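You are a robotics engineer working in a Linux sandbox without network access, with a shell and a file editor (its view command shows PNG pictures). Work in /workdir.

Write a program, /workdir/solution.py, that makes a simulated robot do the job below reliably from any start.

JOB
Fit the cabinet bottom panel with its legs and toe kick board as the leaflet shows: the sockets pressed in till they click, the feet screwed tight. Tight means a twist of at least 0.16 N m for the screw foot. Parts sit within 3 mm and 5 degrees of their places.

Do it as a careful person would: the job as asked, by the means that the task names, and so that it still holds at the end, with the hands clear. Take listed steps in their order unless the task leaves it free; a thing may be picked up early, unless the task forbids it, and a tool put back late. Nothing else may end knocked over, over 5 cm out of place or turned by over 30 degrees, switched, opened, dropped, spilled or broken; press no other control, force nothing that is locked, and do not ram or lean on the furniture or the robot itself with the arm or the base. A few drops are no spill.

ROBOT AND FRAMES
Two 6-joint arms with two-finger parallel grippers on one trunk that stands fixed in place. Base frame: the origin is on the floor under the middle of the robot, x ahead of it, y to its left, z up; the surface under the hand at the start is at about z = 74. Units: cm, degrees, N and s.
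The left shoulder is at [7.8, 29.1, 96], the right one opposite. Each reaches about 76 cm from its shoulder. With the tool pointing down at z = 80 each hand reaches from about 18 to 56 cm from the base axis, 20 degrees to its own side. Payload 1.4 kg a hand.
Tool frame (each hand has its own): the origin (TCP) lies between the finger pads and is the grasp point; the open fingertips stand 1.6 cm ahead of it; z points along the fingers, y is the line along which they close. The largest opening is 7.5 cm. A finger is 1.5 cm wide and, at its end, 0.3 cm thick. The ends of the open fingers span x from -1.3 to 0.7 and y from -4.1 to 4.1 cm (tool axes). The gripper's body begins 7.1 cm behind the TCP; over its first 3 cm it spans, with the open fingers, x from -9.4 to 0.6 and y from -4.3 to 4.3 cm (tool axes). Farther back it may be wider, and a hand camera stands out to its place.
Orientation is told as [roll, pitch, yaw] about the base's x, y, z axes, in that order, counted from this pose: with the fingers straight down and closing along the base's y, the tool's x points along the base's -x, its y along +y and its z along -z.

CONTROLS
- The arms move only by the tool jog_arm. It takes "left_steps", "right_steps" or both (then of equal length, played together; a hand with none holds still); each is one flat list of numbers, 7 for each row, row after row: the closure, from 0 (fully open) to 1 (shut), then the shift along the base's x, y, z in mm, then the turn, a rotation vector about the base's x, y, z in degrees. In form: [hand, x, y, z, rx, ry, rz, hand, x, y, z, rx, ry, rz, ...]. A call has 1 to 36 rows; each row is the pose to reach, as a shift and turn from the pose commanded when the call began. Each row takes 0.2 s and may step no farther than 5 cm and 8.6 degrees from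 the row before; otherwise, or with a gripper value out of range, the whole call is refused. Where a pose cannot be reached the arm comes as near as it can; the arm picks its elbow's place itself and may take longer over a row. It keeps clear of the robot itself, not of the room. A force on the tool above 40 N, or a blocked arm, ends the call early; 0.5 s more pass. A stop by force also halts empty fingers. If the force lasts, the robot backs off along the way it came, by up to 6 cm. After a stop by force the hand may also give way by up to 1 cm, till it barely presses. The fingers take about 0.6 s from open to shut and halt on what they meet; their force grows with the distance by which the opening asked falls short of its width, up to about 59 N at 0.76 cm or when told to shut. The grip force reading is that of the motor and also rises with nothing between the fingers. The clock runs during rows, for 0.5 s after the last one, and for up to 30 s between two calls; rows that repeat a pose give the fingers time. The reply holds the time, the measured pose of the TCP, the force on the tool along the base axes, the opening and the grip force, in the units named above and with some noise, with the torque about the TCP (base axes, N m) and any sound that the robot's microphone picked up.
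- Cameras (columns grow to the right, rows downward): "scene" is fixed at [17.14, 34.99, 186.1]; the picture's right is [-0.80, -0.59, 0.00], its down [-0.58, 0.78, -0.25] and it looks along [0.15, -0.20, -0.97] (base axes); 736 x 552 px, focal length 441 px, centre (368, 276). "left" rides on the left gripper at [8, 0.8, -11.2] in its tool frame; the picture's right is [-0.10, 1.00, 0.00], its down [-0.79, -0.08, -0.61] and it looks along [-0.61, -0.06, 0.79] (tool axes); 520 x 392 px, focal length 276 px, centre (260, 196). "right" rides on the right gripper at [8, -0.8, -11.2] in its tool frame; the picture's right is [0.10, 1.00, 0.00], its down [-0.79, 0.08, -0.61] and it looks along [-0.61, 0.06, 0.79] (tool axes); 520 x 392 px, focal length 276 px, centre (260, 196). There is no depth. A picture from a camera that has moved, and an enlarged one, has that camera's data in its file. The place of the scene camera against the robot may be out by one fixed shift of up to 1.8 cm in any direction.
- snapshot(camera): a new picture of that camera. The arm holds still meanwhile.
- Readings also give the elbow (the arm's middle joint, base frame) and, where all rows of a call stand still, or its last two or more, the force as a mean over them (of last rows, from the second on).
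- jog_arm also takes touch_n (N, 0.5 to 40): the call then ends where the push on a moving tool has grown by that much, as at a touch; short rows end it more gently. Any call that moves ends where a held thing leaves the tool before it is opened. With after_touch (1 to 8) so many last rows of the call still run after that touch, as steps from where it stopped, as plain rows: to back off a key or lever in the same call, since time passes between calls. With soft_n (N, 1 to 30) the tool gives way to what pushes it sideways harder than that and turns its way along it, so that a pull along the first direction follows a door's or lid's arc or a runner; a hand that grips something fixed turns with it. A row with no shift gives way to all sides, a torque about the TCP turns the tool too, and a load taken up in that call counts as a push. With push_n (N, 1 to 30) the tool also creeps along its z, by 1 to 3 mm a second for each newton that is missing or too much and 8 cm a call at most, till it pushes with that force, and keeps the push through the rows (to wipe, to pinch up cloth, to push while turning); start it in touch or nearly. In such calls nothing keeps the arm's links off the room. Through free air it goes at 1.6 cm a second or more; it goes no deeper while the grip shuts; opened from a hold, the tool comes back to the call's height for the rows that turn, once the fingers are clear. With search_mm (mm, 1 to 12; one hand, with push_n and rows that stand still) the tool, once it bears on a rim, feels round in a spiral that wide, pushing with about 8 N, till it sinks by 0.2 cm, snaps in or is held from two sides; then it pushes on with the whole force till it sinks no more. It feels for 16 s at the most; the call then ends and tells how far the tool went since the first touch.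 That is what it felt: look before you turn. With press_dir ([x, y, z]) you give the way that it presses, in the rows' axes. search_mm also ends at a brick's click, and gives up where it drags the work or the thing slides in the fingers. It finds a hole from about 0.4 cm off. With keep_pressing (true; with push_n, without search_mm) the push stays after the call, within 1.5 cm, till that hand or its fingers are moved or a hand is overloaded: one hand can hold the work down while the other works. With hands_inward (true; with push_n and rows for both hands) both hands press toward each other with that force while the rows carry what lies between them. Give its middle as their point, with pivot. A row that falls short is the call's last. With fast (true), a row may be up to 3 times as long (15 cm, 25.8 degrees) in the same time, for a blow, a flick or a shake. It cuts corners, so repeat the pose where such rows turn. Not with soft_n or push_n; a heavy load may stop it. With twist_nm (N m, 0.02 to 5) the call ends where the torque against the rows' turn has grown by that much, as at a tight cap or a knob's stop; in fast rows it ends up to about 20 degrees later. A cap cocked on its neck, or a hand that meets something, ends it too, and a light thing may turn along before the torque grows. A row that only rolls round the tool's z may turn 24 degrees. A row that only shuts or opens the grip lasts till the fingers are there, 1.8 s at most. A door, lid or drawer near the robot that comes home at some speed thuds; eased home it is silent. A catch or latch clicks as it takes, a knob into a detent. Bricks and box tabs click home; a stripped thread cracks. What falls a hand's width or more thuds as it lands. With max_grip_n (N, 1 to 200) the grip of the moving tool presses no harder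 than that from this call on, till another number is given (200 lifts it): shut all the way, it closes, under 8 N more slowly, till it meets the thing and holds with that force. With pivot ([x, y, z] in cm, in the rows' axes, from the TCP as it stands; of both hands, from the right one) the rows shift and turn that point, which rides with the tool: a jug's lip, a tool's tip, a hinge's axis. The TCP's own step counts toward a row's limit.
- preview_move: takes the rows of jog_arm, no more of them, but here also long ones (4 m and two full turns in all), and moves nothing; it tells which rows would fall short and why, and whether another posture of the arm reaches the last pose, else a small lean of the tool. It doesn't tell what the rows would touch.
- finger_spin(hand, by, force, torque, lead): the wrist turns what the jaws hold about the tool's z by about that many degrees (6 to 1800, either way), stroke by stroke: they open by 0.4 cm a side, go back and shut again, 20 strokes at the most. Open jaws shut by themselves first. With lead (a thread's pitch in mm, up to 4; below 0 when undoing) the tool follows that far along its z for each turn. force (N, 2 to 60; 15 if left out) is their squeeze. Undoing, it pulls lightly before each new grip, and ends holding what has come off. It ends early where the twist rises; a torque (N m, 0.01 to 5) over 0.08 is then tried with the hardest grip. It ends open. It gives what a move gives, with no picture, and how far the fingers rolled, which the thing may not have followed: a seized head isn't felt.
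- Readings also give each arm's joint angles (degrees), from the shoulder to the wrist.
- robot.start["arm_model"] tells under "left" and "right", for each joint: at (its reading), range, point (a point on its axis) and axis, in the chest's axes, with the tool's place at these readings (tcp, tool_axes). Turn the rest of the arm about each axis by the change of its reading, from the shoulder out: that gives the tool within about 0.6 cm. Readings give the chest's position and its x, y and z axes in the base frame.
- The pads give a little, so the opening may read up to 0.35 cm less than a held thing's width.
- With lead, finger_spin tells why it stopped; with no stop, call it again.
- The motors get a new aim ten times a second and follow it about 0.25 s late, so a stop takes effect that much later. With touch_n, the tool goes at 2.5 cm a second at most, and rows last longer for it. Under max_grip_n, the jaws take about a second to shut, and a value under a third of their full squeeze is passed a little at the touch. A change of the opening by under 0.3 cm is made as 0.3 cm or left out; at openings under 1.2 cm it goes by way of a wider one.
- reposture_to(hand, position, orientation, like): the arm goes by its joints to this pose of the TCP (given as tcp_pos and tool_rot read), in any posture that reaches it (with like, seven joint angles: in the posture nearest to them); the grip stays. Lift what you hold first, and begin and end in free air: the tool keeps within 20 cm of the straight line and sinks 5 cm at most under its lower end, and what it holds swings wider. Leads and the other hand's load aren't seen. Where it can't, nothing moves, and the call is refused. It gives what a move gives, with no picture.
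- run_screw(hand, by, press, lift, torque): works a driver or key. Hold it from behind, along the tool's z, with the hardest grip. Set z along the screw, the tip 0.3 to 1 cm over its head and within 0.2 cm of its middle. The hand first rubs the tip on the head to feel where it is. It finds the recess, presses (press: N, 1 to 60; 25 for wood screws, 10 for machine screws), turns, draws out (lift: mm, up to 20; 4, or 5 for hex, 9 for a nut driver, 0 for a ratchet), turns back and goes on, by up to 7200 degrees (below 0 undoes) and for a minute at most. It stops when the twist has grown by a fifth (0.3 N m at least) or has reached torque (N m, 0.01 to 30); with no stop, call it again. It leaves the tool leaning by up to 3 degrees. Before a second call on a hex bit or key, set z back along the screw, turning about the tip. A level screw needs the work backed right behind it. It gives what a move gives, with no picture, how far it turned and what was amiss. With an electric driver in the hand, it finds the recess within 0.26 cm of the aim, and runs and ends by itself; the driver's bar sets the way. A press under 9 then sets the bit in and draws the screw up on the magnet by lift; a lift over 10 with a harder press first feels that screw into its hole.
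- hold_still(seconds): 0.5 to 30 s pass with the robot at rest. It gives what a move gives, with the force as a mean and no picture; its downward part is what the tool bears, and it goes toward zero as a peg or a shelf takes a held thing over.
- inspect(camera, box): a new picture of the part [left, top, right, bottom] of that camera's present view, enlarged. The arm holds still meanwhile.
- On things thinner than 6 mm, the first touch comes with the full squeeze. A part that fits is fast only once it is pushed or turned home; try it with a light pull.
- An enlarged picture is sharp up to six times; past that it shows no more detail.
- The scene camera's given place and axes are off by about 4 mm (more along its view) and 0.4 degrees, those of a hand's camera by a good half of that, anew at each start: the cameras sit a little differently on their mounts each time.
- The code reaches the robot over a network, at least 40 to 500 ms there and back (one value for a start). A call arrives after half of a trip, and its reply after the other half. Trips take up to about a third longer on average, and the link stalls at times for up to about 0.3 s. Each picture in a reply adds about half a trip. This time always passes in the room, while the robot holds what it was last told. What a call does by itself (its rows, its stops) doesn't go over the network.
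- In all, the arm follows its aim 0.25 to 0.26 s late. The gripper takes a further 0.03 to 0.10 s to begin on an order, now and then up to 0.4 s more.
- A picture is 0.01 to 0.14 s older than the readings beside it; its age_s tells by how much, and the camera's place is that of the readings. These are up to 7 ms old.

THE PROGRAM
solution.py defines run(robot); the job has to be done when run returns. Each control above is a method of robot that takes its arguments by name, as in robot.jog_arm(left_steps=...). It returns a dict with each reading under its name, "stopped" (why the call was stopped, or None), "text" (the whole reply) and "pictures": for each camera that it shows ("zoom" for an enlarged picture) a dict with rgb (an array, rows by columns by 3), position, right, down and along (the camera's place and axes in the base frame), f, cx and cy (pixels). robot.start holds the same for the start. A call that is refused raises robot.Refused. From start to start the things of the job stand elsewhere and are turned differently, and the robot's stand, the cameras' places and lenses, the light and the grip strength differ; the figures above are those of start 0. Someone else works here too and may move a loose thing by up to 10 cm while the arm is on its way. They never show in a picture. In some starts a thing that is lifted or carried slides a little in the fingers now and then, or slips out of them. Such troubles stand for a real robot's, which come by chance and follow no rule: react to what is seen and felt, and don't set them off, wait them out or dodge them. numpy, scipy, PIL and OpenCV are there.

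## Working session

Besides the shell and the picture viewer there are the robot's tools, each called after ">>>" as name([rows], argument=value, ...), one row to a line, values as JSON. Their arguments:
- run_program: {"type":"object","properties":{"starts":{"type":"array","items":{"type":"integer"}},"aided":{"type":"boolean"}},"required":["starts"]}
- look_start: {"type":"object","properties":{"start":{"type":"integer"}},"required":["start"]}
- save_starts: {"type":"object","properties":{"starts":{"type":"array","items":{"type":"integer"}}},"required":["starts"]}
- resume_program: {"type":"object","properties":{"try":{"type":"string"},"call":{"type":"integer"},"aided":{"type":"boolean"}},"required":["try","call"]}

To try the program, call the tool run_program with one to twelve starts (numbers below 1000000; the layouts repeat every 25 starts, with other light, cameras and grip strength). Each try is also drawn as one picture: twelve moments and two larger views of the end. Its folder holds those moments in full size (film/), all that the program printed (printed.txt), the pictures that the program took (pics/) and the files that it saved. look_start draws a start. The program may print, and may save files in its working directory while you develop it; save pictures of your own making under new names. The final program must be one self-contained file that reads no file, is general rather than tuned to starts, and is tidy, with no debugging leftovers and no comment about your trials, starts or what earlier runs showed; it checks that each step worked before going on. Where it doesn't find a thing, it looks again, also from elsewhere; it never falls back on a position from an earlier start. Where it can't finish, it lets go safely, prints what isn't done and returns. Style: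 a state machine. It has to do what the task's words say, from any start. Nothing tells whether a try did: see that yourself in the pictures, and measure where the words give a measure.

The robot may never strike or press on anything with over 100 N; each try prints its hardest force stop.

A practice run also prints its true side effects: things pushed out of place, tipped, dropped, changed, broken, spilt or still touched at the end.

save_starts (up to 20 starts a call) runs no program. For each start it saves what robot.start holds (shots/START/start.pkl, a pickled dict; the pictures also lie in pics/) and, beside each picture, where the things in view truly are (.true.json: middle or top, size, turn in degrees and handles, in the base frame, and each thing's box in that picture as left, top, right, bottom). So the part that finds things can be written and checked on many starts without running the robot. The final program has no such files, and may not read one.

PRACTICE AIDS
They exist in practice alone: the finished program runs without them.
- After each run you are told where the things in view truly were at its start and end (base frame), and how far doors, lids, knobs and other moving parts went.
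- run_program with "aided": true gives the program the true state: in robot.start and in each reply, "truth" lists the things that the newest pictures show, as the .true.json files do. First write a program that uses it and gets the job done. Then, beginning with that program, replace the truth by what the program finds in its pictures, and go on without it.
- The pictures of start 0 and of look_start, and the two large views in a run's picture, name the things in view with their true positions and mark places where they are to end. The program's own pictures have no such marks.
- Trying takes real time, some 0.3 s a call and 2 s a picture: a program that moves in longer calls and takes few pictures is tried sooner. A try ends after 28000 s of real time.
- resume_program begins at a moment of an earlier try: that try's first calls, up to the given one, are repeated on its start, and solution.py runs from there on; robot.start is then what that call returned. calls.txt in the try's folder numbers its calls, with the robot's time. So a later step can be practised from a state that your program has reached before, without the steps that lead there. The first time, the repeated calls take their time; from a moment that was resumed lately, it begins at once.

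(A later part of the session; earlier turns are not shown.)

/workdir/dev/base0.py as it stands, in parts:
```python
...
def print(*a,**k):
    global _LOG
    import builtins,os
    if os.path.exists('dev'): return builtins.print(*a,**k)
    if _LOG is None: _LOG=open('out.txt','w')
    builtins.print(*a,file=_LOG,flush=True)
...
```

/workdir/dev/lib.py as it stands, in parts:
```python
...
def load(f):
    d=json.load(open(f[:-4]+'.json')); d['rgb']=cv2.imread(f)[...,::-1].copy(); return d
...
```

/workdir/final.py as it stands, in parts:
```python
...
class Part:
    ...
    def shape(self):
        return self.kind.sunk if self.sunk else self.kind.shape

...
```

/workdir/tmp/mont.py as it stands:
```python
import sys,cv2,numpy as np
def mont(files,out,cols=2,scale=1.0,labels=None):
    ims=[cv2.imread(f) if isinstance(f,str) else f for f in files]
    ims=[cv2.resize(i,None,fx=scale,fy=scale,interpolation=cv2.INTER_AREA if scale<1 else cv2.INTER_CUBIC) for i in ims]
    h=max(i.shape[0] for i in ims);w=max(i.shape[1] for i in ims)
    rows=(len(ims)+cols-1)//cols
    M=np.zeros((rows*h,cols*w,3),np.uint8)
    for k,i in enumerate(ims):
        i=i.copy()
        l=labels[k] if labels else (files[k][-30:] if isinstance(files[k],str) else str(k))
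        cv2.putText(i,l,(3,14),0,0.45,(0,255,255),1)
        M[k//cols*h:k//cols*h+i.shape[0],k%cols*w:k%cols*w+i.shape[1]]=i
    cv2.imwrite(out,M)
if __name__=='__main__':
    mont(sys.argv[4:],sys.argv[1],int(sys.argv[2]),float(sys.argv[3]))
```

```bash
cd /workdir; for s in 305 307 317 319 320 321 322 323 324 302 304 312; do echo "--- $s"; grep "SETBACK\|VERIFY \|TRUED\|SHORT\|RELOC" runs/047_start$s/out.txt | grep -v "== " | sed "s/TRUE.*//" | tr -s ' ' | cut -c1-150; done
```

```text
--- 305
[132 251] SETBACK the socket does not go in 
[198 361] SETBACK the fingers missed the socket 
[833 1640] 
[839 1649] VERIFY 0.12 -0.07 -0.06 error -0.08 [2.74 2.06] 
[849 1664] 
[855 1673] VERIFY 0.01 -0.14 0.18 error -0.05 [ 1.58 -0.67] 
--- 307
[69 124] SETBACK the fingers missed the socket 
[736 1470] 
[742 1479] VERIFY 0.02 -0.10 0.04 error 0.01 [0.21 0.33] 
--- 317
[588 1421] SETBACK the foot does not come free 
[751 1820] 
[757 1832] VERIFY 0.01 0.05 -0.07 error -0.02 [ 1.91 -1.43] 
--- 319
[712 1504] 
[717 1513] VERIFY -0.19 -0.06 0.20 error 0.08 [-4.66 -2.36] 
[726 1528] 
[731 1535] VERIFY -0.07 0.12 -0.05 error 0.09 [-3.25 0.11] 
--- 320
[677 1272] 
[683 1281] VERIFY -0.02 -0.02 0.10 error -0.02 [-0.3 -0.08] 
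--- 321
[703 1395] 
[709 1404] VERIFY 0.05 -0.04 -0.07 error -0.29 [ 6.17 -1.46] 
--- 322
[184 342] SETBACK the fingers missed the leg 
[191 357] SETBACK the fingers missed the leg 
[738 1508] 
[744 1518] VERIFY 0.01 0.02 -0.12 error -0.15 [0.67 1.1 ] 
--- 323
[678 1346] 
[684 1356] VERIFY -0.11 -0.04 -0.02 error -0.00 [-1.06 -2.41] 
--- 324
[271 493] SETBACK the clip does not go in 
[401 750] SHORT ["left hand out of reach, approached as far as the arm can: row 5 (row 5: the arm would meet the robot's body; short by 0.6 cm and 0.0
[402 751] SETBACK it found no way there; nothing moved 
[742 1419] 
[748 1428] VERIFY -0.01 -0.07 0.06 error -0.00 [ 1.59 -1.89] 
--- 302
[115 242] SETBACK the fingers missed the socket 
[282 631] SETBACK the fingers missed the clip 
[768 1785] 
[774 1796] VERIFY -0.01 0.08 -0.17 error -0.04 [ 3.08 -3. ] 
--- 304
[129 225] SETBACK the leg does not come free 
[719 1315] 
[725 1324] VERIFY -0.00 0.10 -0.26 error -0.01 [-0.17 0.15] 
--- 312
[265 596] SETBACK the right arm was stopped: stopped in row 6 (right hand): the held thing left the tool; the commanded pose is now the measured one 
```

```bash
cd /workdir; grep -v "== \|panel \[\|cand \|  W \| by \|push \|resync\|inhand\|arrived\|work ->\|press \|dips\|off \[\|mouth\|firm\|lifted\|cal " runs/047_start312/out.txt | sed "s/\['0[^]]*\]//" | tr -s ' ' | cut -c1-170 | tail -75
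```

```text
[71 140] grasp [-0.04 0.01 0.16 0.21 -0.04 -0.2 ] 3.81 [ 0.02 0. 0.13 0.15 -0.12 -0.1 ]
[79 155] ENTRY socket 0 0.42 IN False
[80 157] reply jog_arm {'heard': 'snap'}
[84 162] verify 0.92 1.00 [50.88 9. 76.65] 
[84 162] move socket [53.79 42.11 76.2 ] lean 0 True left (3.9, (-0.15, 0.9), 2.6, 2.0) tilt 15 cost 0.3 True [38.98 29.94 74.8 ]
[86 165] seen [0.08 0.29 0.18 0.08 0.06 0.03] 0.93 1.00 0.94 
[88 169] grasp [-0.03 -0.02 0.19 0.15 -0.07 -0.05] 3.81 [ 0.02 0.01 0.21 0.17 -0.17 -0.15]
[96 184] ENTRY socket 0 0.86 OUT False
[102 198] ENTRY socket 1 0.41 IN False
[103 200] reply jog_arm {'heard': 'snap'}
[107 204] verify 0.92 1.00 [38.91 29.96 76.65] 
[107 204] move socket [64.72 57.96 75.45] lean 0 False left (3.9, (-0.15, 0.9), 2.6, 2.0) tilt 52 cost 6.8 True [38.94 8.96 74.8 ]
[109 208] seen [ 0.22 -0.03 0.27 0.17 0.21 0.71] 0.78 1.00 0.72 
[111 213] grasp [-0.15 0.07 0.1 -0.01 0.15 0.05] 3.81 [ 0.07 0. 0.2 0.26 -0.4 0.03]
[119 230] ENTRY socket 0 0.56 IN False
[121 233] reply jog_arm {'heard': 'snap'}
[125 238] verify 0.92 1.00 [38.92 8.99 76.65] 
[125 238] move clip [60.37 28.99 74.64] lean 0 False left (4.0, (-0.15, 0.9), 0.8, 0.2) tilt 23 cost 2.5 False [27.63 13.04 74. ]
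[127 245] seen [ 0.25 0.39 -0.14 -0.01 -0.08 0.54] 0.98 1.00 0.85 
[129 248] grasp [ 0.05 -0.12 0.14 0.02 0.17 -0.1 ] 3.86 [ 0.2 -0.1 0.18 -0.05 -0.43 -0.11]
[139 263] put 0.86 [28.23 12. 74.8 ] 
[139 263] move leg [60.19 8.98 77.43] lean 0 False left (3.0, (-0.5, 0.1), 6.0, 0) tilt 38 cost 1.8 True [50.75 29.98 76.8 ]
[142 271] tenon [-0.29 0.15 0.31 0.1 0.53 9.54] -9.692627192132854 0.78 1.00 0.67 
[142 271] move leg [59.93 9.14 77.43] lean 0 False left (3.0, (-0.5, 0.1), 6.0, 0) tilt 38 cost 1.8 True [50.75 29.98 76.8 ]
[144 275] seen [ 0.17 -0.36 0.11 0.48 0.85 -0. ] 0.89 1.00 0.86 
[146 279] grasp [ 0.18 -0.16 0.38 -0.34 -0.72 -0.28] 2.86 [ 0.18 -0.12 0.26 -0.09 -0.38 0.08]
[154 294] ENTRY leg 0 0.48 IN False
[159 300] verify 0.84 0.85 [50.65 30.09 80.6 ] 
[159 300] move leg [ 36.15 -31.64 77.62] lean 0 False right (3.0, (-0.5, 0.1), 6.0, 0) tilt 37 cost 1.8 True [50.58 9.09 76.8 ]
[163 309] tenon [ 0.34 0.64 0.12 -0.21 -0.44 -10.47] -2.937603642178509 0.89 1.00 0.91 
[163 309] move leg [ 36.46 -31.02 77.62] lean 0 False right (3.0, (-0.5, 0.1), 6.0, 0) tilt 38 cost 1.8 True [50.58 9.09 76.8 ]
[165 313] seen [ 0.28 0.05 -0.06 -0.73 0.04 0. ] 0.87 1.00 0.83 
[167 317] grasp [-0.08 0. -0.16 0.09 -0.04 0.1 ] 2.88 [-0.12 0.03 -0.19 -0.06 0.1 0. ]
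[176 339] ENTRY leg 0 0.06 IN False
[180 344] verify 0.84 0.85 [50.49 8.65 80.6 ] 
[180 344] move leg [61.44 3.3 77.78] lean 0 False left (3.0, (-0.5, 0.1), 6.0, 0) tilt 45 cost 2.6 True [38.86 29.74 76.8 ]
[183 347] tenon [ 0.19 0.11 -0.12 -0.17 0.28 1.83] 17.02122108956959 0.86 1.00 0.90 
[183 347] move leg [61.64 3.4 77.78] lean 0 False left (3.0, (-0.5, 0.1), 6.0, 0) tilt 45 cost 2.7 True [38.86 29.74 76.8 ]
[186 358] seen [-0.02 -0.07 -0.16 0.1 0.67 0. ] 0.93 1.00 0.90 
[188 362] grasp [-0.13 -0.02 0.1 0.18 -0.04 0.22] 2.88 [-0.09 0.01 0.07 -0.02 0.16 -0.1 ]
[196 377] ENTRY leg 0 0.25 IN False
[200 382] verify 0.87 0.92 [38.74 30.01 80.6 ] 
[200 382] move board [ 43.59 -22.37 79.07] lean 0 False right (1.2, (-1.0, -1.0), 8.4, 0) tilt 15 cost 0.2 False [ 32.63 -22.94 74. ]
[203 400] measure [ 0.05 0.22 0.14 0.06 -0.21 0.29] 0.73 1.00 0.79 [ 43.63 -22.16 79.21] 
[203 400] facing [ 0.39 -0.63]
[203 400] yaw 0.3 lean 0.0 yz 0.00
[203 400] move board [ 43.63 -22.17 79.21] lean 0 False right (1.2, (-1.0, -1.0), 8.4, 0) tilt 15 cost 0.2 False [ 32.63 -22.94 74. ]
[205 417] seen [-0.02 0. 0. 0.01 0.01 -0.22] 0.88 0.67 0.71 
[207 420] grasp [ 0.02 0.02 0.03 -0.02 -0.17 0.1 ] 1.18 [-0.01 -0.01 0.03 -0.11 -0.07 0.17]
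[212 429] level [-0. -0. -0.21 -0. 0.01 -0. ]
[216 434] put 0.69 [ 32.63 -22.94 78.8 ] 
[216 434] move foot [ 32.18 -10.96 75.77] lean 0 True left (4.7, (-0.15, 0.9), 2.55, 1.8) tilt 8 cost 3.4 False [27.98 22.09 74. ]
[219 465] seen [ 0.14 0.05 0.1 -0.24 -0.42 -0. ] 0.89 0.80 0.85 
[221 469] grasp [ 0.08 -0.12 0.17 -0.17 0.04 0.12] 4.62 [ 0.08 -0.05 0.07 -0.45 -0.1 0.17]
[231 484] put 0.81 [27.98 22.09 75.65] 
[231 484] move foot [39.87 -2.93 75.88] lean 0 True left (4.7, (-0.15, 0.9), 2.55, 1.8) tilt 15 cost 1.0 False [28.08 34.59 74. ]
[233 507] seen [ 0.09 0.05 0.02 -0.28 -0.39 -0. ] 0.58 1.00 0.89 
[235 511] grasp [ 0.03 0.08 0.16 -0.12 -0.06 0.08] 4.65 [ 0.03 0.14 -0.02 -0.11 0.14 0.08]
[245 526] put 0.85 [28.08 34.59 75.65] 
[245 526] move board [ 32.63 -22.94 78.8 ] lean 0 False right (1.2, (-1.0, -1.0), 8.4, 0) tilt 15 cost 0.2 False [45.26 -5.54 75.8 ]
[248 551] seen [-0.24 -0.16 -0. -0.01 0.01 -0.05] 0.95 0.73 0.72 
[250 554] grasp [ 0.07 -0.01 -0.07 0.13 -0.18 -0.01] 1.18 [-0.01 -0.01 -0.1 -0.02 0.07 0.02]
[255 564] level [0. 0. 0.13 0. 0.17 0. ]
[259 568] put 0.36 [45.26 -5.54 80.6 ] 
[259 568] move board [45.26 -5.54 80.6 ] lean 0 False right (1.2, (-1.0, -1.0), 8.4, 0) tilt 15 cost 0.2 False [ 30.11 -25.42 74. ]
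[261 588] seen [-0.04 0.07 0. 0.04 0.02 -0.04] 0.89 0.67 0.34 
[263 592] grasp [ 0.06 0.01 0.09 0.33 -0.08 -0.05] 1.18 [ 0. -0.02 -0.05 0.21 -0.01 -0.08]
[265 596] reply jog_arm {'stopped': 'stopped in row 6 (right hand): the held thing left the tool; the commanded pose is now the measured one'}
[265 596] SETBACK the right arm was stopped: stopped in row 6 (right hand): the held thing left the tool; the commanded pose is now the measured one 
[271 602] gone leg [ 43.33 -16.51 75.48] 0.0019657718235239667 1.8903795026725538
[271 602] facing [ 0.02 0.01 -0.02 1.69]
[302 713] missing {'leg': 1}
[339 803] missing {'leg': 1}
[375 899] missing {'leg': 1}
[376 906] cpu 281
```

View /workdir/runs/047_start312/film.png

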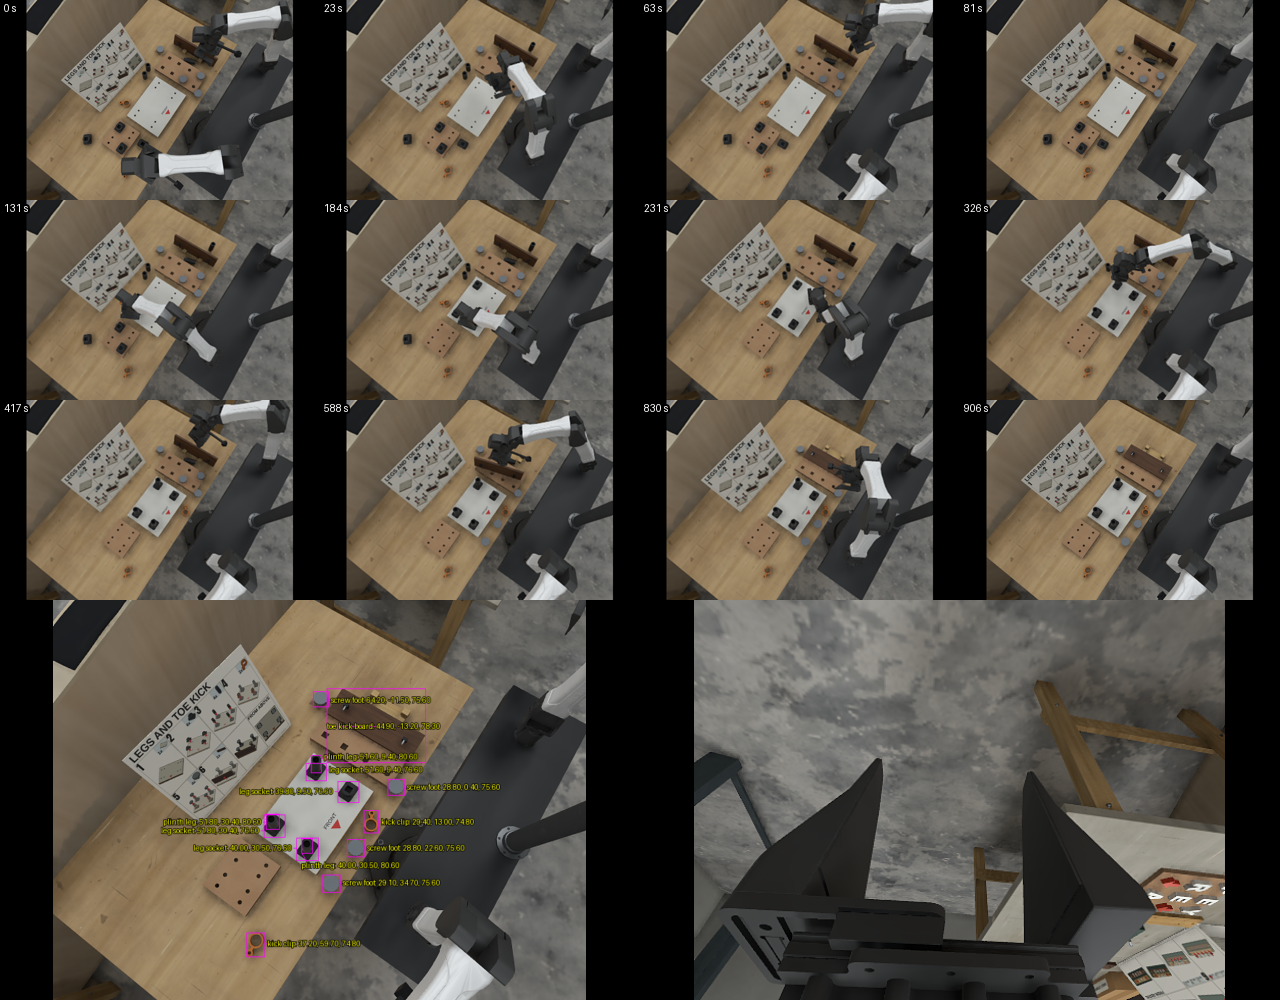

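```bash
cd /workdir; ls runs/047_start312/ | grep -v "^k0[01]" | tr '\n' ' '; ls runs/047_start312/film; grep "  W " runs/047_start312/out.txt | tail -14; tail -5 runs/047_start312/calls.txt | cut -c1-200
```

```text
calls.txt film film.png k0200_panel.jpg k0200_verify.jpg k0203_facing.jpg k0203_measure.jpg k0205_pick.jpg k0216_put.jpg k0219_pick.jpg k0223_hand.jpg k0225_hand.jpg k0231_put.jpg k0233_pick.jpg k0237_hand.jpg k0239_hand.jpg k0245_put.jpg k0248_pick.jpg k0259_put.jpg k0261_pick.jpg k0271_panel.jpg k0273_panel.jpg k0275_panel.jpg k0277_panel.jpg k0279_panel.jpg k0281_panel.jpg k0283_panel.jpg k0285_panel.jpg k0288_panel.jpg k0290_panel.jpg k0292_panel.jpg k0294_panel.jpg k0296_panel.jpg k0298_panel.jpg k0300_panel.jpg k0302_panel.jpg k0302_world.jpg k0304_panel.jpg k0306_panel.jpg k0308_panel.jpg k0310_panel.jpg k0312_panel.jpg k0314_panel.jpg k0316_panel.jpg k0318_panel.jpg k0320_panel.jpg k0324_panel.jpg k0326_panel.jpg k0328_panel.jpg k0332_panel.jpg k0334_panel.jpg k0336_panel.jpg k0339_panel.jpg k0339_world.jpg k0342_panel.jpg k0344_panel.jpg k0346_panel.jpg k0348_panel.jpg k0350_panel.jpg k0352_panel.jpg k0354_panel.jpg k0356_panel.jpg k0358_panel.jpg k0361_panel.jpg k0363_panel.jpg k0365_panel.jpg k0368_panel.jpg k0370_panel.jpg k0372_panel.jpg k0375_panel.jpg k0375_world.jpg out.txt pics printed.txt s0049_J.pkl s0049_W.pkl s0067_J.pkl s0084_J.pkl s0107_J.pkl s0125_J.pkl s0139_J.pkl s0142_J.pkl s0159_J.pkl s0163_J.pkl s0180_J.pkl s0183_J.pkl s0200_J.pkl s0203_J.pkl s0216_J.pkl s0231_J.pkl s0245_J.pkl s0259_J.pkl s0302_J.pkl s0339_J.pkl s0375_J.pkl solution.py 00_0s.png
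01_23s.png
02_63s.png
03_81s.png
04_131s.png
05_184s.png
06_231s.png
07_326s.png
08_417s.png
09_588s.png
10_830s.png
11_906s.png
[339 803]   W foot [ 63.13 -12.27  75.66] yaw 0 lean 0 False
[339 803]   W foot [28.08 34.59 75.65] yaw 60 lean 0 False
[339 803]   W foot [27.98 22.09 75.65] yaw 30 lean 0 False
[339 803]   W foot [27.64 -0.37 75.52] yaw 3 lean 0 False
[339 803]   W board [ 43.64 -14.03  77.25] yaw 1 lean 81 False
[375 899]   W leg holder [43.78 -7.14 74.95] yaw -0 lean 0 False
[375 899]   W socket holder [49.91 46.45 74.78] yaw 0 lean 0 False
[375 899]   W clip [28.23 12.   74.8 ] yaw -60 lean 0 False
[375 899]   W clip [35.95 59.2  74.75] yaw 97 lean 0 False
[375 899]   W foot [ 63.13 -12.27  75.66] yaw 0 lean 0 False
[375 899]   W foot [28.08 34.59 75.65] yaw 60 lean 0 False
[375 899]   W foot [27.98 22.09 75.65] yaw 30 lean 0 False
[375 899]   W foot [27.64 -0.37 75.52] yaw 3 lean 0 False
[375 899]   W board [ 43.64 -14.03  77.25] yaw 1 lean 81 False
372 890.0 s snapshot
373 896.0 s jog_arm
374 899.1 s jog_arm
375 899.4 s snapshot
376 905.5 s jog_arm
```

```bash
cd /workdir; ls -d runs/* | grep 'start\(12\|37\|62\|112\|137\|162\|212\)$'; for d in $(ls -d runs/* | grep 'start\(12\|37\|62\|112\|137\|162\|212\)$'); do echo "-- $d"; cat $d/printed.txt | tail -2; grep "move leg\|move board\|SETBACK" $d/out.txt | cut -c1-160 | tr -s ' '| head -22; done; cat dev/off.py
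```

```text
runs/020_start37
runs/025_start12
runs/032_start137
runs/033_start162
runs/039_start162
-- runs/020_start37
-- runs/025_start12
stopped early
[69 141] SETBACK the fingers missed the socket
[109 216] move leg [62.02 8.9 77.59] lean 0 False left (3.0, (-0.5, 0.1), 6.0, 0) tilt 38 cost 1.8 True [41.02 30.23 76.8 ]
[112 226] move leg [62.02 8.93 77.59] lean 0 False left (3.0, (-0.5, 0.1), 6.0, 0) tilt 38 cost 1.8 True [41.02 30.23 76.8 ]
[129 259] move leg [ 38.17 -30.95 77.8 ] lean 0 False right (3.0, (-0.5, 0.1), 6.0, 0) tilt 15 cost 0.8 True [40.84 9.21 76.8 ]
[133 269] move leg [ 38.14 -31.06 77.8 ] lean 0 False right (3.0, (-0.5, 0.1), 6.0, 0) tilt 15 cost 0.8 True [40.84 9.21 76.8 ]
[227 456] move board [ 45.81 -22.2 78.75] lean 0 False right (1.2, (-1.0, -1.0), 8.4, 0) tilt 15 cost 5.2 False [ 42.03 -10.3 75.8 ]
[230 466] move board [ 45.54 -22.03 79.3 ] lean 0 False right (1.2, (-1.0, -1.0), 8.4, 0) tilt 15 cost 5.2 False [ 42.03 -10.3 75.8 ]
[244 486] move board [ 42.03 -10.3 80.6 ] lean 0 False left (1.2, (-1.0, -1.0), 8.4, 0) tilt 23 cost 1.3 True [35.15 19.77 75.8 ]
[280 547] move board [34.98 19.71 80.59] lean 0 False left (1.2, (-1.0, -1.0), 8.4, 0) tilt 15 cost 0.2 True [35.33 19.71 75.8 ]
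[314 598] move board [34.93 19.75 80.59] lean 0 False left (1.2, (-1.0, -1.0), 8.4, 0) tilt 15 cost 0.2 True [35.32 19.71 75.8 ]
[340 638] move board [34.94 19.77 80.59] lean 0 False left (1.2, (-1.0, -1.0), 8.4, 0) tilt 15 cost 0.2 True [35.32 19.71 75.8 ]
[372 686] move board [34.96 19.71 80.59] lean 0 False left (1.2, (-1.0, -1.0), 8.4, 0) tilt 15 cost 0.2 True [35.32 19.71 75.8 ]
[405 737] move board [35. 19.88 80.59] lean 0 False left (1.2, (-1.0, -1.0), 8.4, 0) tilt 15 cost 0.2 True [35.32 19.71 75.8 ]
-- runs/032_start137
TypeError: 'function' object is not iterable

-- runs/033_start162
All parts are fitted.
[69 125] SETBACK the fingers missed the socket
[169 297] SETBACK the socket does not go in
[210 364] move leg [61.21 9.58 77.7 ] lean 0 False left (3.0, (-0.5, 0.1), 6.0, 0) tilt 38 cost 1.8 True [51.97 30.72 76.8 ]
[213 374] move leg [61.24 10.02 77.7 ] lean 0 False left (3.0, (-0.5, 0.1), 6.0, 0) tilt 38 cost 1.8 True [51.97 30.72 76.8 ]
[229 400] move leg [ 37.76 -30.44 77.81] lean 0 False right (3.0, (-0.5, 0.1), 6.0, 0) tilt 38 cost 1.8 True [51.52 9.82 76.8 ]
[233 408] move leg [ 37.61 -30.37 77.81] lean 0 False right (3.0, (-0.5, 0.1), 6.0, 0) tilt 38 cost 1.8 True [51.52 9.82 76.8 ]
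[252 443] move leg [62.8 4.05 77.58] lean 0 False left (3.0, (-0.5, 0.1), 6.0, 0) tilt 45 cost 2.7 True [39.95 30.49 76.8 ]
[255 446] move leg [62.74 4.04 77.58] lean 0 False left (3.0, (-0.5, 0.1), 6.0, 0) tilt 45 cost 2.7 True [39.95 30.49 76.8 ]
[273 482] move leg [ 44.45 -15.66 75.42] lean 90 False left (3.0, (-0.15, 0.9), 6.9, 0) tilt 21 cost 19.4 False [50.22 21.19 77.35]
[276 518] SETBACK the fingers missed the leg
[284 535] move board [ 45.23 -21.32 78.92] lean 0 False right (1.2, (-1.0, -1.0), 8.4, 0) tilt 15 cost 0.2 False [ 30.31 -19.67 74. ]
[286 568] move board [ 45.08 -21.41 79.36] lean 0 False right (1.2, (-1.0, -1.0), 8.4, 0) tilt 15 cost 0.2 False [ 30.31 -19.67 74. ]
[299 618] move leg [ 44.44 -15.56 75.33] lean 90 False right (3.0, (-0.15, 0.9), 6.9, 0) tilt 8 cost 10.9 False [ 58.38 -21.57 75.52]
[313 654] move leg [ 57.69 -25.3 75.51] lean 90 False right (3.0, (-0.15, 0.9), 4.2, 0) tilt 38 cost 8.9 False [46.24 19.98 75.8 ]
[328 681] move leg [46.24 19.98 79.6 ] lean 0 False left (3.0, (-0.5, 0.1), 4.4, 0) tilt 7 cost 0.5 True [39.19 9.64 76.8 ]
[332 691] move leg [46.32 19.61 79.6 ] lean 0 False left (3.0, (-0.5, 0.1), 4.4, 0) tilt 7 cost 0.5 True [39.19 9.64 76.8 ]
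[790 1629] move board [ 30.31 -19.67 78.8 ] lean 0 False right (1.2, (-1.0, -1.0), 8.4, 0) tilt 15 cost 6.7 False [40.94 0.04 75.8 ]
[806 1656] move board [40.94 0.04 80.6 ] lean 0 False left (1.2, (-1.0, -1.0), 8.4, 0) tilt 15 cost 0.6 True [34.05 20.22 75.8 ]
-- runs/039_start162
stopped early
exec(open('dev/lib.py').read()); exec(open('dev/guard.py').read())
class Dummy:
    Refused=RuntimeError
    start={h+k:v for h in('left','right') for k,v in (('_tool_rot',[0,0,0]),('_tcp_pos',[30,0,100]),('_grip_width',7.5),('_wrist_torque',[0,0,0]))}
def job_at(run,n): return revive(Dummy(),'/workdir/runs/%s/s%04d_J.pkl'%(run,n))
NAMES={id(v):n for n,v in list(globals().items()) if isinstance(v,Shape)}
```

```bash
cd /workdir; python tmp/mont.py tmp/m.jpg 2 0.7 runs/047_start312/k0219_pick.jpg runs/047_start312/k0216_put.jpg runs/047_start312/k0203_measure.jpg runs/047_start312/k0245_put.jpg
```

```text
(no output)
```

View /workdir/tmp/m.jpg

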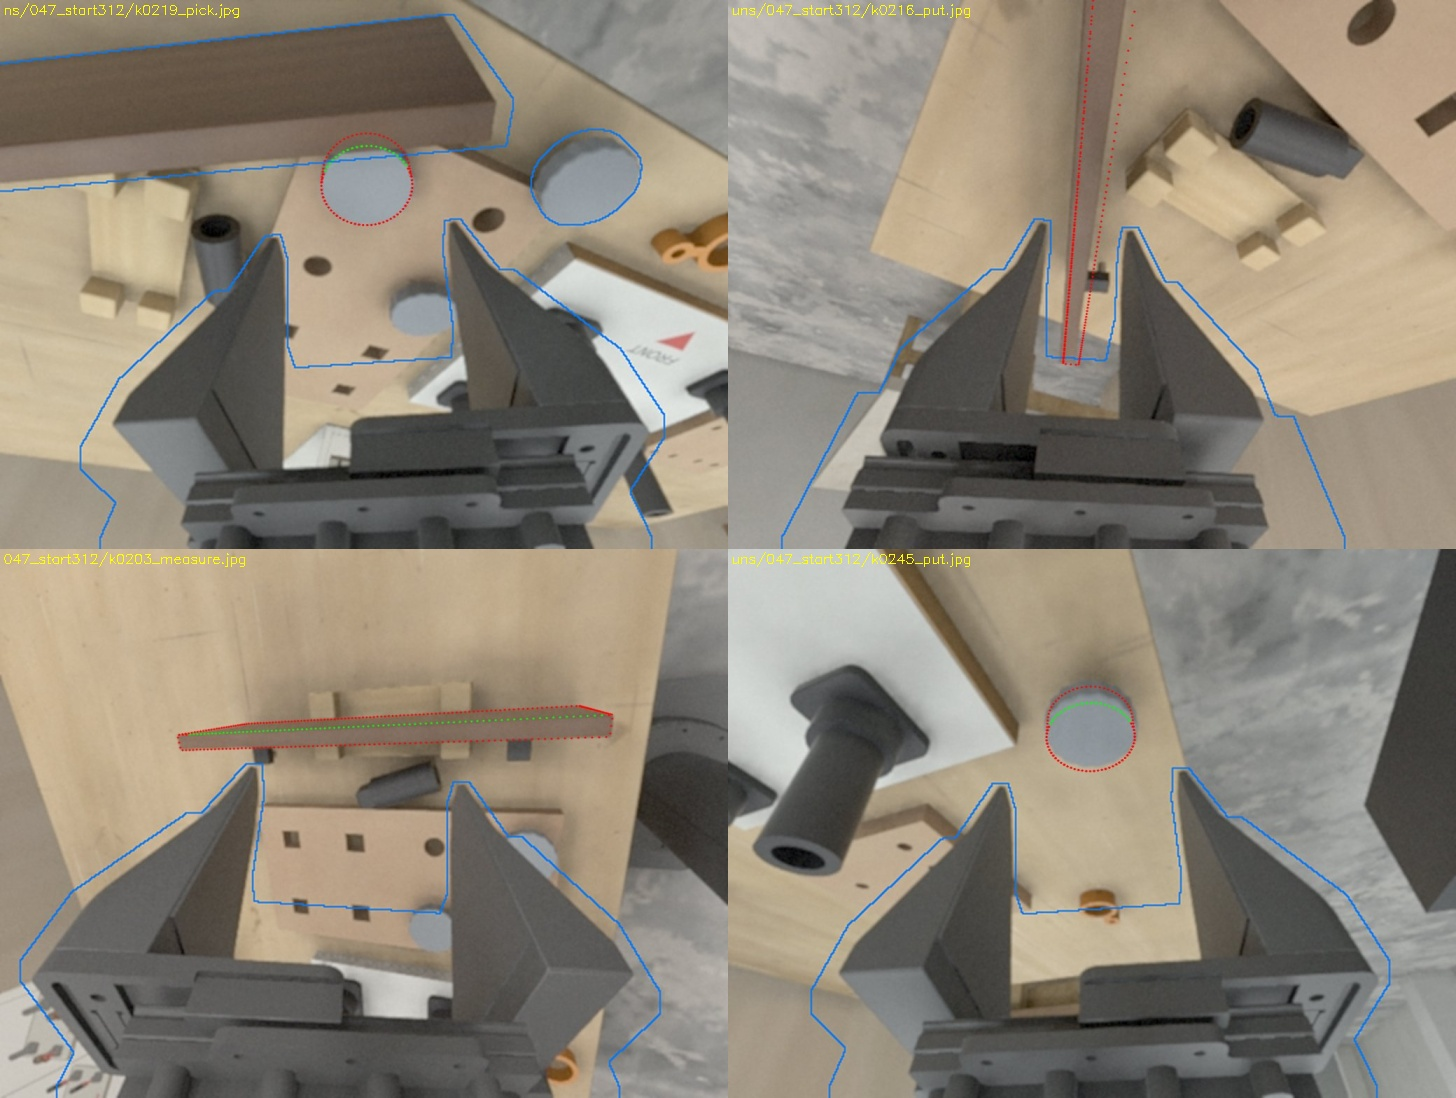

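```bash
cd /workdir; for s in 302 322 319 321; do grep "  board \[\|  turn \|  panel \[" runs/047_start$s/out.txt | tail -4 | sed "s/TRUE.*//" | tr -s ' ' | cut -c1-150; done; python - <<'EOF'
import cv2, glob, numpy as np
ims=[]
for s in (302,322,319,321):
    f=sorted(glob.glob('runs/047_start%d/k*_board.jpg'%s))[-1]; im=cv2.imread(f); h,w=im.shape[:2]
    ims.append(im[40:h-20, 170:w-130])
cv2.imwrite('tmp/m.jpg', np.vstack([np.hstack(ims[:2]),np.hstack(ims[2:])]))
EOF
grep -h -A8 '"board holder"' shots/*/pics/*scene*.true.json | head -30 | tr -d ' \n' | cut -c1-500
```

```text
[774 1796] panel [-0.14 -0.05 0.66 0.41 0.09 0.05] 0.94 0.32 0.86 
[774 1796] board [-0.06 -0.01 -0.01 -0.01 -0.07 -0.12] 0.71 1.00 0.69 [ 0.08 0.05 -0.01 -0.01 -0.07 -0.17] 
[774 1796] turn -3 3.1 0.15 0.01
[774 1796] turn -3 -3.0 0.14 0.00
[744 1518] panel [ 0.1 0.03 0.24 0.11 -0.11 -0.09] 0.84 0.31 0.74 
[744 1518] board [ 0.12 0.19 -0.01 0.01 0.1 -0.21] 0.96 1.00 0.77 [ 0.02 0.14 -0.01 0.01 0.1 -0.12] 
[744 1518] turn -6 0.7 0.10 0.01
[744 1518] turn -3 1.1 0.11 0.00
[731 1535] panel [ 0.03 -0.02 -0.07 0.41 0.19 0.1 ] 0.99 0.27 0.69 
[731 1535] board [ 0.15 -0.06 -0. 0.12 0.06 0.05] 0.88 0.81 0.83 [ 0.12 -0.03 -0. 0.12 0.06 -0.05] 
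[731 1535] turn -3 -3.3 0.31 0.00
[731 1535] turn 0 0.1 0.18 0.00
[709 1404] panel [-0.02 -0.02 0.08 0.22 0.01 0.02] 0.99 0.27 0.60 
[709 1404] board [-0.06 0.21 -0. 0.05 0.02 -0.04] 0.82 0.97 0.78 [-0.04 0.24 -0. 0.05 0.02 -0.07] 
[709 1404] turn 6 6.2 0.20 0.00
[709 1404] turn 0 -1.5 0.32 0.00
{"time_s":0.0,"things":[{"name":"plinthleg","centre":[41.8,-42.7,77.8],"size":[3.0,3.0,7.6],"yaw":-9.0,"tilt":0,"foot_top_z":[74.0,81.6],"box":[424,423,440,449]},{"name":"plinthleg","centre":[69.6,-23.7,77.8],"size":[3.0,3.0,7.6],"yaw":1.0,"tilt":0,"foot_top_z":[74.0,81.6],"box":[487,307,504,334]},{"name":"plinthleg","centre":[61.5,6.4,77.8],"size":[3.0,3.0,7.6],"yaw":38.0,"tilt":0,"foot_top_z":[74.0,81.6]},{"name":"plinthleg","centre":[61.0,-1.4,77.8],"size":[3.0,3.0,7.6],"yaw":155.0,"tilt":0,"
```

View /workdir/tmp/m.jpg

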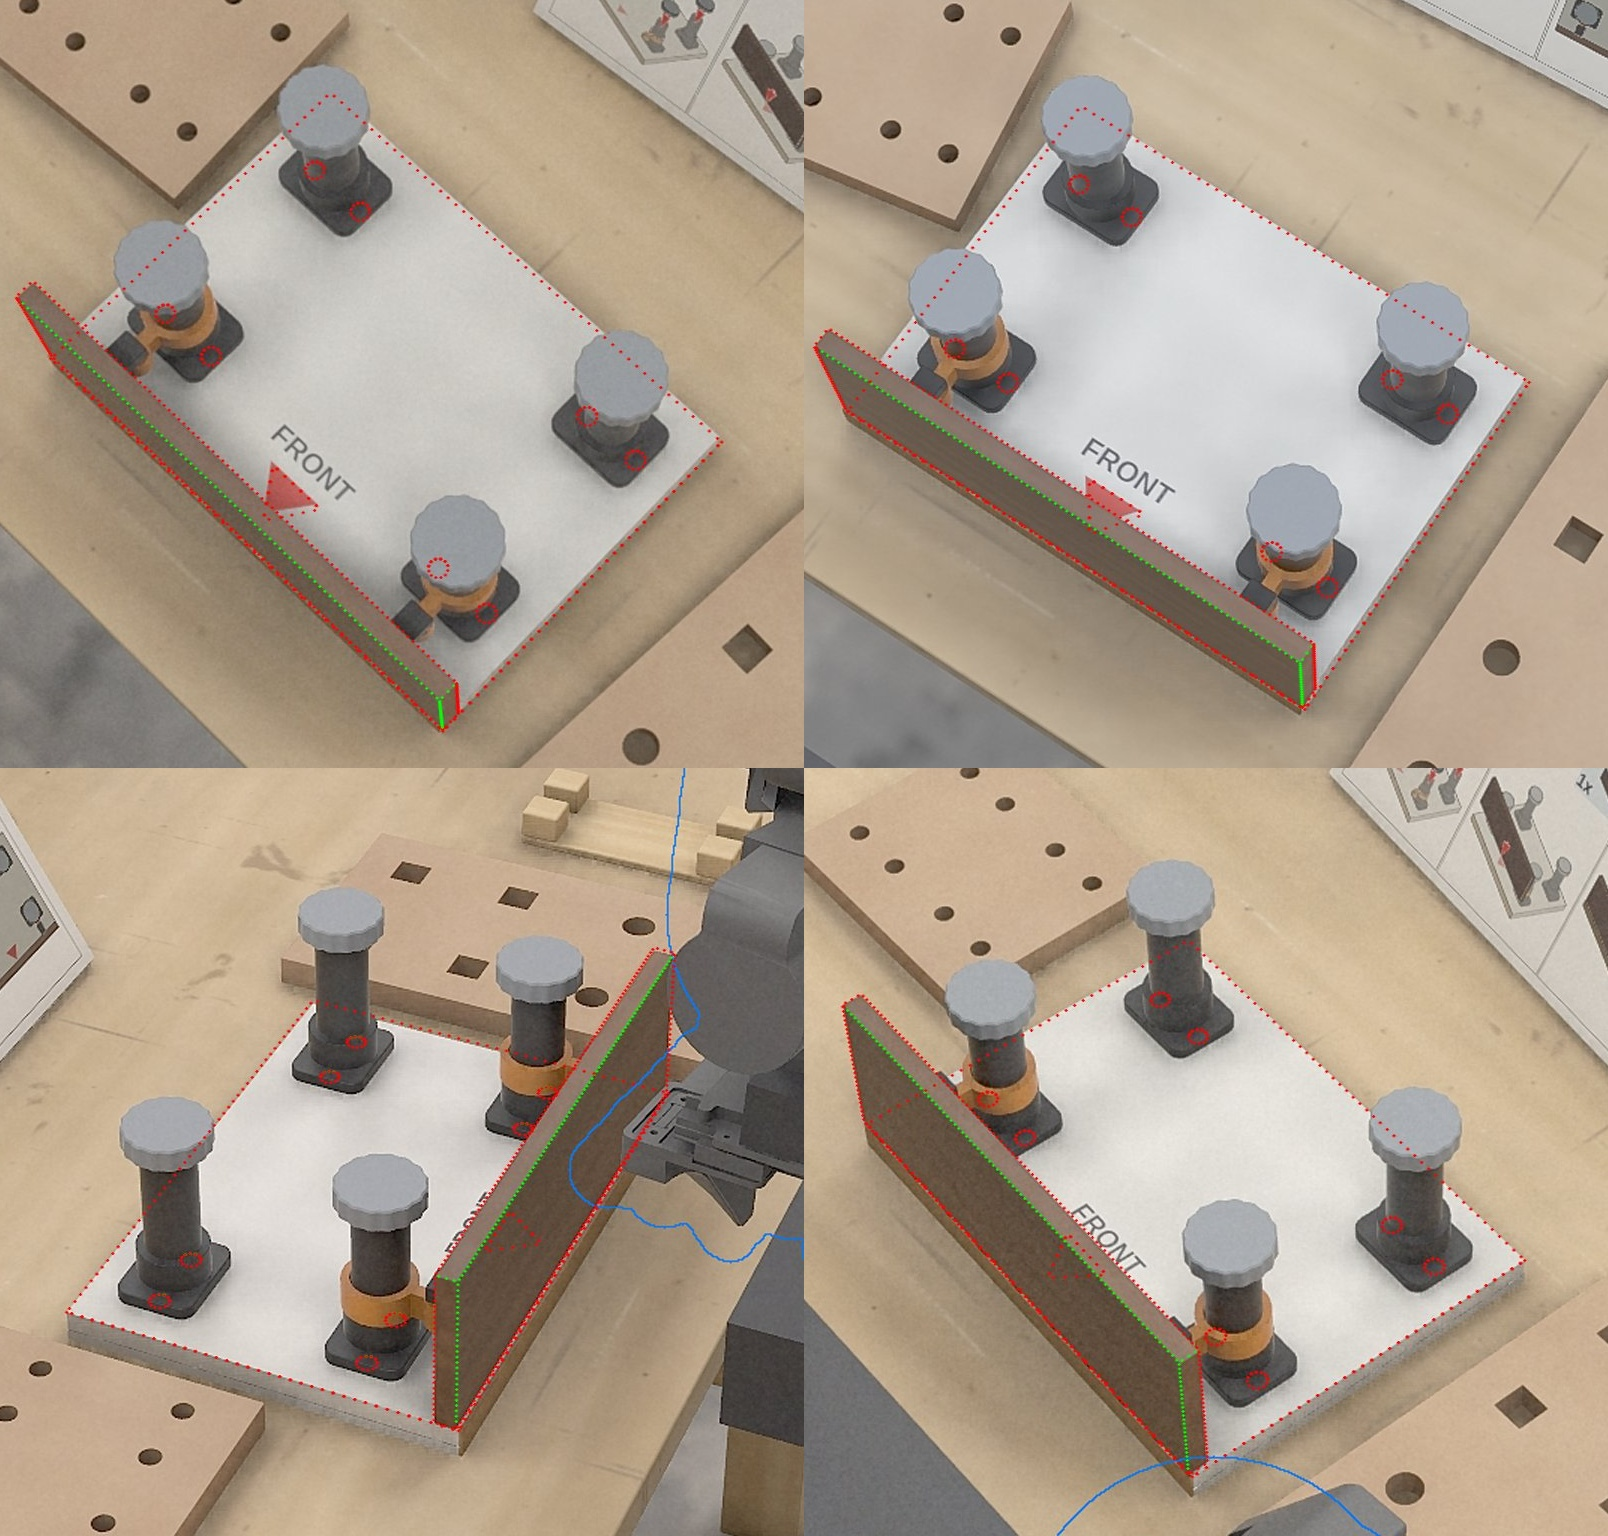

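```bash
cd /workdir; cat dev/lib.py; grep -l "VERIFY.*TRUE B" runs/*/out.txt | tr '\n' ' '; echo; ls runs/047_start302/pics | tail -4; cat runs/047_start302/pics/$(ls runs/047_start302/pics | grep json | tail -1) | tr -d ' \n' | cut -c1-400; echo; tail -3 runs/047_start302/calls.txt; python - <<'EOF'
import json,glob
for f in sorted(glob.glob('/workdir/shots/*/pics/*scene*.true.json'))[:25]:
    T=json.load(open(f))['things']
    r=[t for t in T if t['name']=='board holder']; b=[t for t in T if t['name']=='toe kick board']
    if r: print(f.split('/')[3], r[0]['centre'], r[0]['size'], r[0]['yaw'], b and (b[0]['centre'], b[0]['yaw']))
EOF
```

```text
import os,glob,json,pickle,sys,time
os.chdir('/workdir'); sys.path.insert(0,'tmp')
for _f in sorted(glob.glob('src/*.py')): exec(compile(open(_f).read(),_f,'exec'))
np.set_printoptions(precision=2,suppress=True,linewidth=170)
from mont import mont
def load(f):
    d=json.load(open(f[:-4]+'.json')); d['rgb']=cv2.imread(f)[...,::-1].copy(); return d
def guess_white(rgb):
    im=rgb.reshape(-1,3).astype(float)+1; a=np.log(im[:,0]/im[:,1]);b=np.log(im[:,2]/im[:,1])
    wood=(b<-.2)&(b>-.55)&(a>.02)&(a<.25)&(im.mean(1)>55)
    return np.percentile(im[wood],60,axis=0)/(np.exp([.18,0,-.33])*.70)
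def overlay(view,items,k=2,box=None,gam=.6,hidden=None):
    im=(255*(view.rgb/255)**gam).astype('uint8')[...,::-1].copy()
    if hidden is not None: im[hidden>0,0]=160
    o=np.zeros(2)
    if box is not None:
        o=np.array(box[:2],int); im=cv2.warpAffine(im,np.float32([[1,0,-o[0]],[0,1,-o[1]]]),(int(box[2]-box[0]),int(box[3]-box[1])))
    im=cv2.resize(im,None,fx=k,fy=k,interpolation=cv2.INTER_CUBIC)
    for sh,T in items:
        P,_,ol=sh.seen_from(apply(inv(T),view.eye))
        for p,s in zip((view.project(apply(T,P))-o)*k-.5,ol):
            if abs(p).max()<5000: cv2.circle(im,tuple(int(x) for x in p*8),7,(0,0,255) if s else (0,255,0),-1,cv2.LINE_AA,3)
    return im
def crop(view,sh,T,size=380,pad=1.25,**k):
    uv=view.project(apply(T,sh.corners)); c=(uv.min(0)+uv.max(0))/2; r=int(np.ptp(uv,axis=0).max()*pad/2)+2
    c=c.astype(int); return cv2.resize(overlay(view,[(sh,T)],size/(2*r),[c[0]-r,c[1]-r,c[0]+r,c[1]+r],**k),(size,size))
exec(open('dev/dbg.py').read())
runs/031_start103/out.txt runs/031_start105/out.txt runs/031_start107/out.txt runs/031_start109/out.txt runs/031_start110/out.txt runs/031_start111/out.txt runs/031_start115/out.txt runs/031_start116/out.txt runs/031_start118/out.txt runs/046_start217/out.txt 
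826_zoom.json
826_zoom.png
833_zoom.json
833_zoom.png
{"position":[27.86,-19.16,188.05],"right":[0.6923,-0.7216,0.0],"down":[-0.7008,-0.6725,-0.2379],"along":[0.1717,0.1647,-0.9713],"f":1442.7,"cx":430.1,"cy":383.5,"age_s":0.082}

772 1794.1 s jog_arm
773 1795.6 s jog_arm
774 1796.0 s inspect
10 [51.7, -31.1, 75.2] [14.0, 6.0, 2.4] 180.0 ([51.7, -30.1, 79.4], 0.0)
19 [40.0, -11.5, 75.2] [14.0, 6.0, 2.4] -180.0 ([38.0, -23.8, 78.8], -179.0)
```

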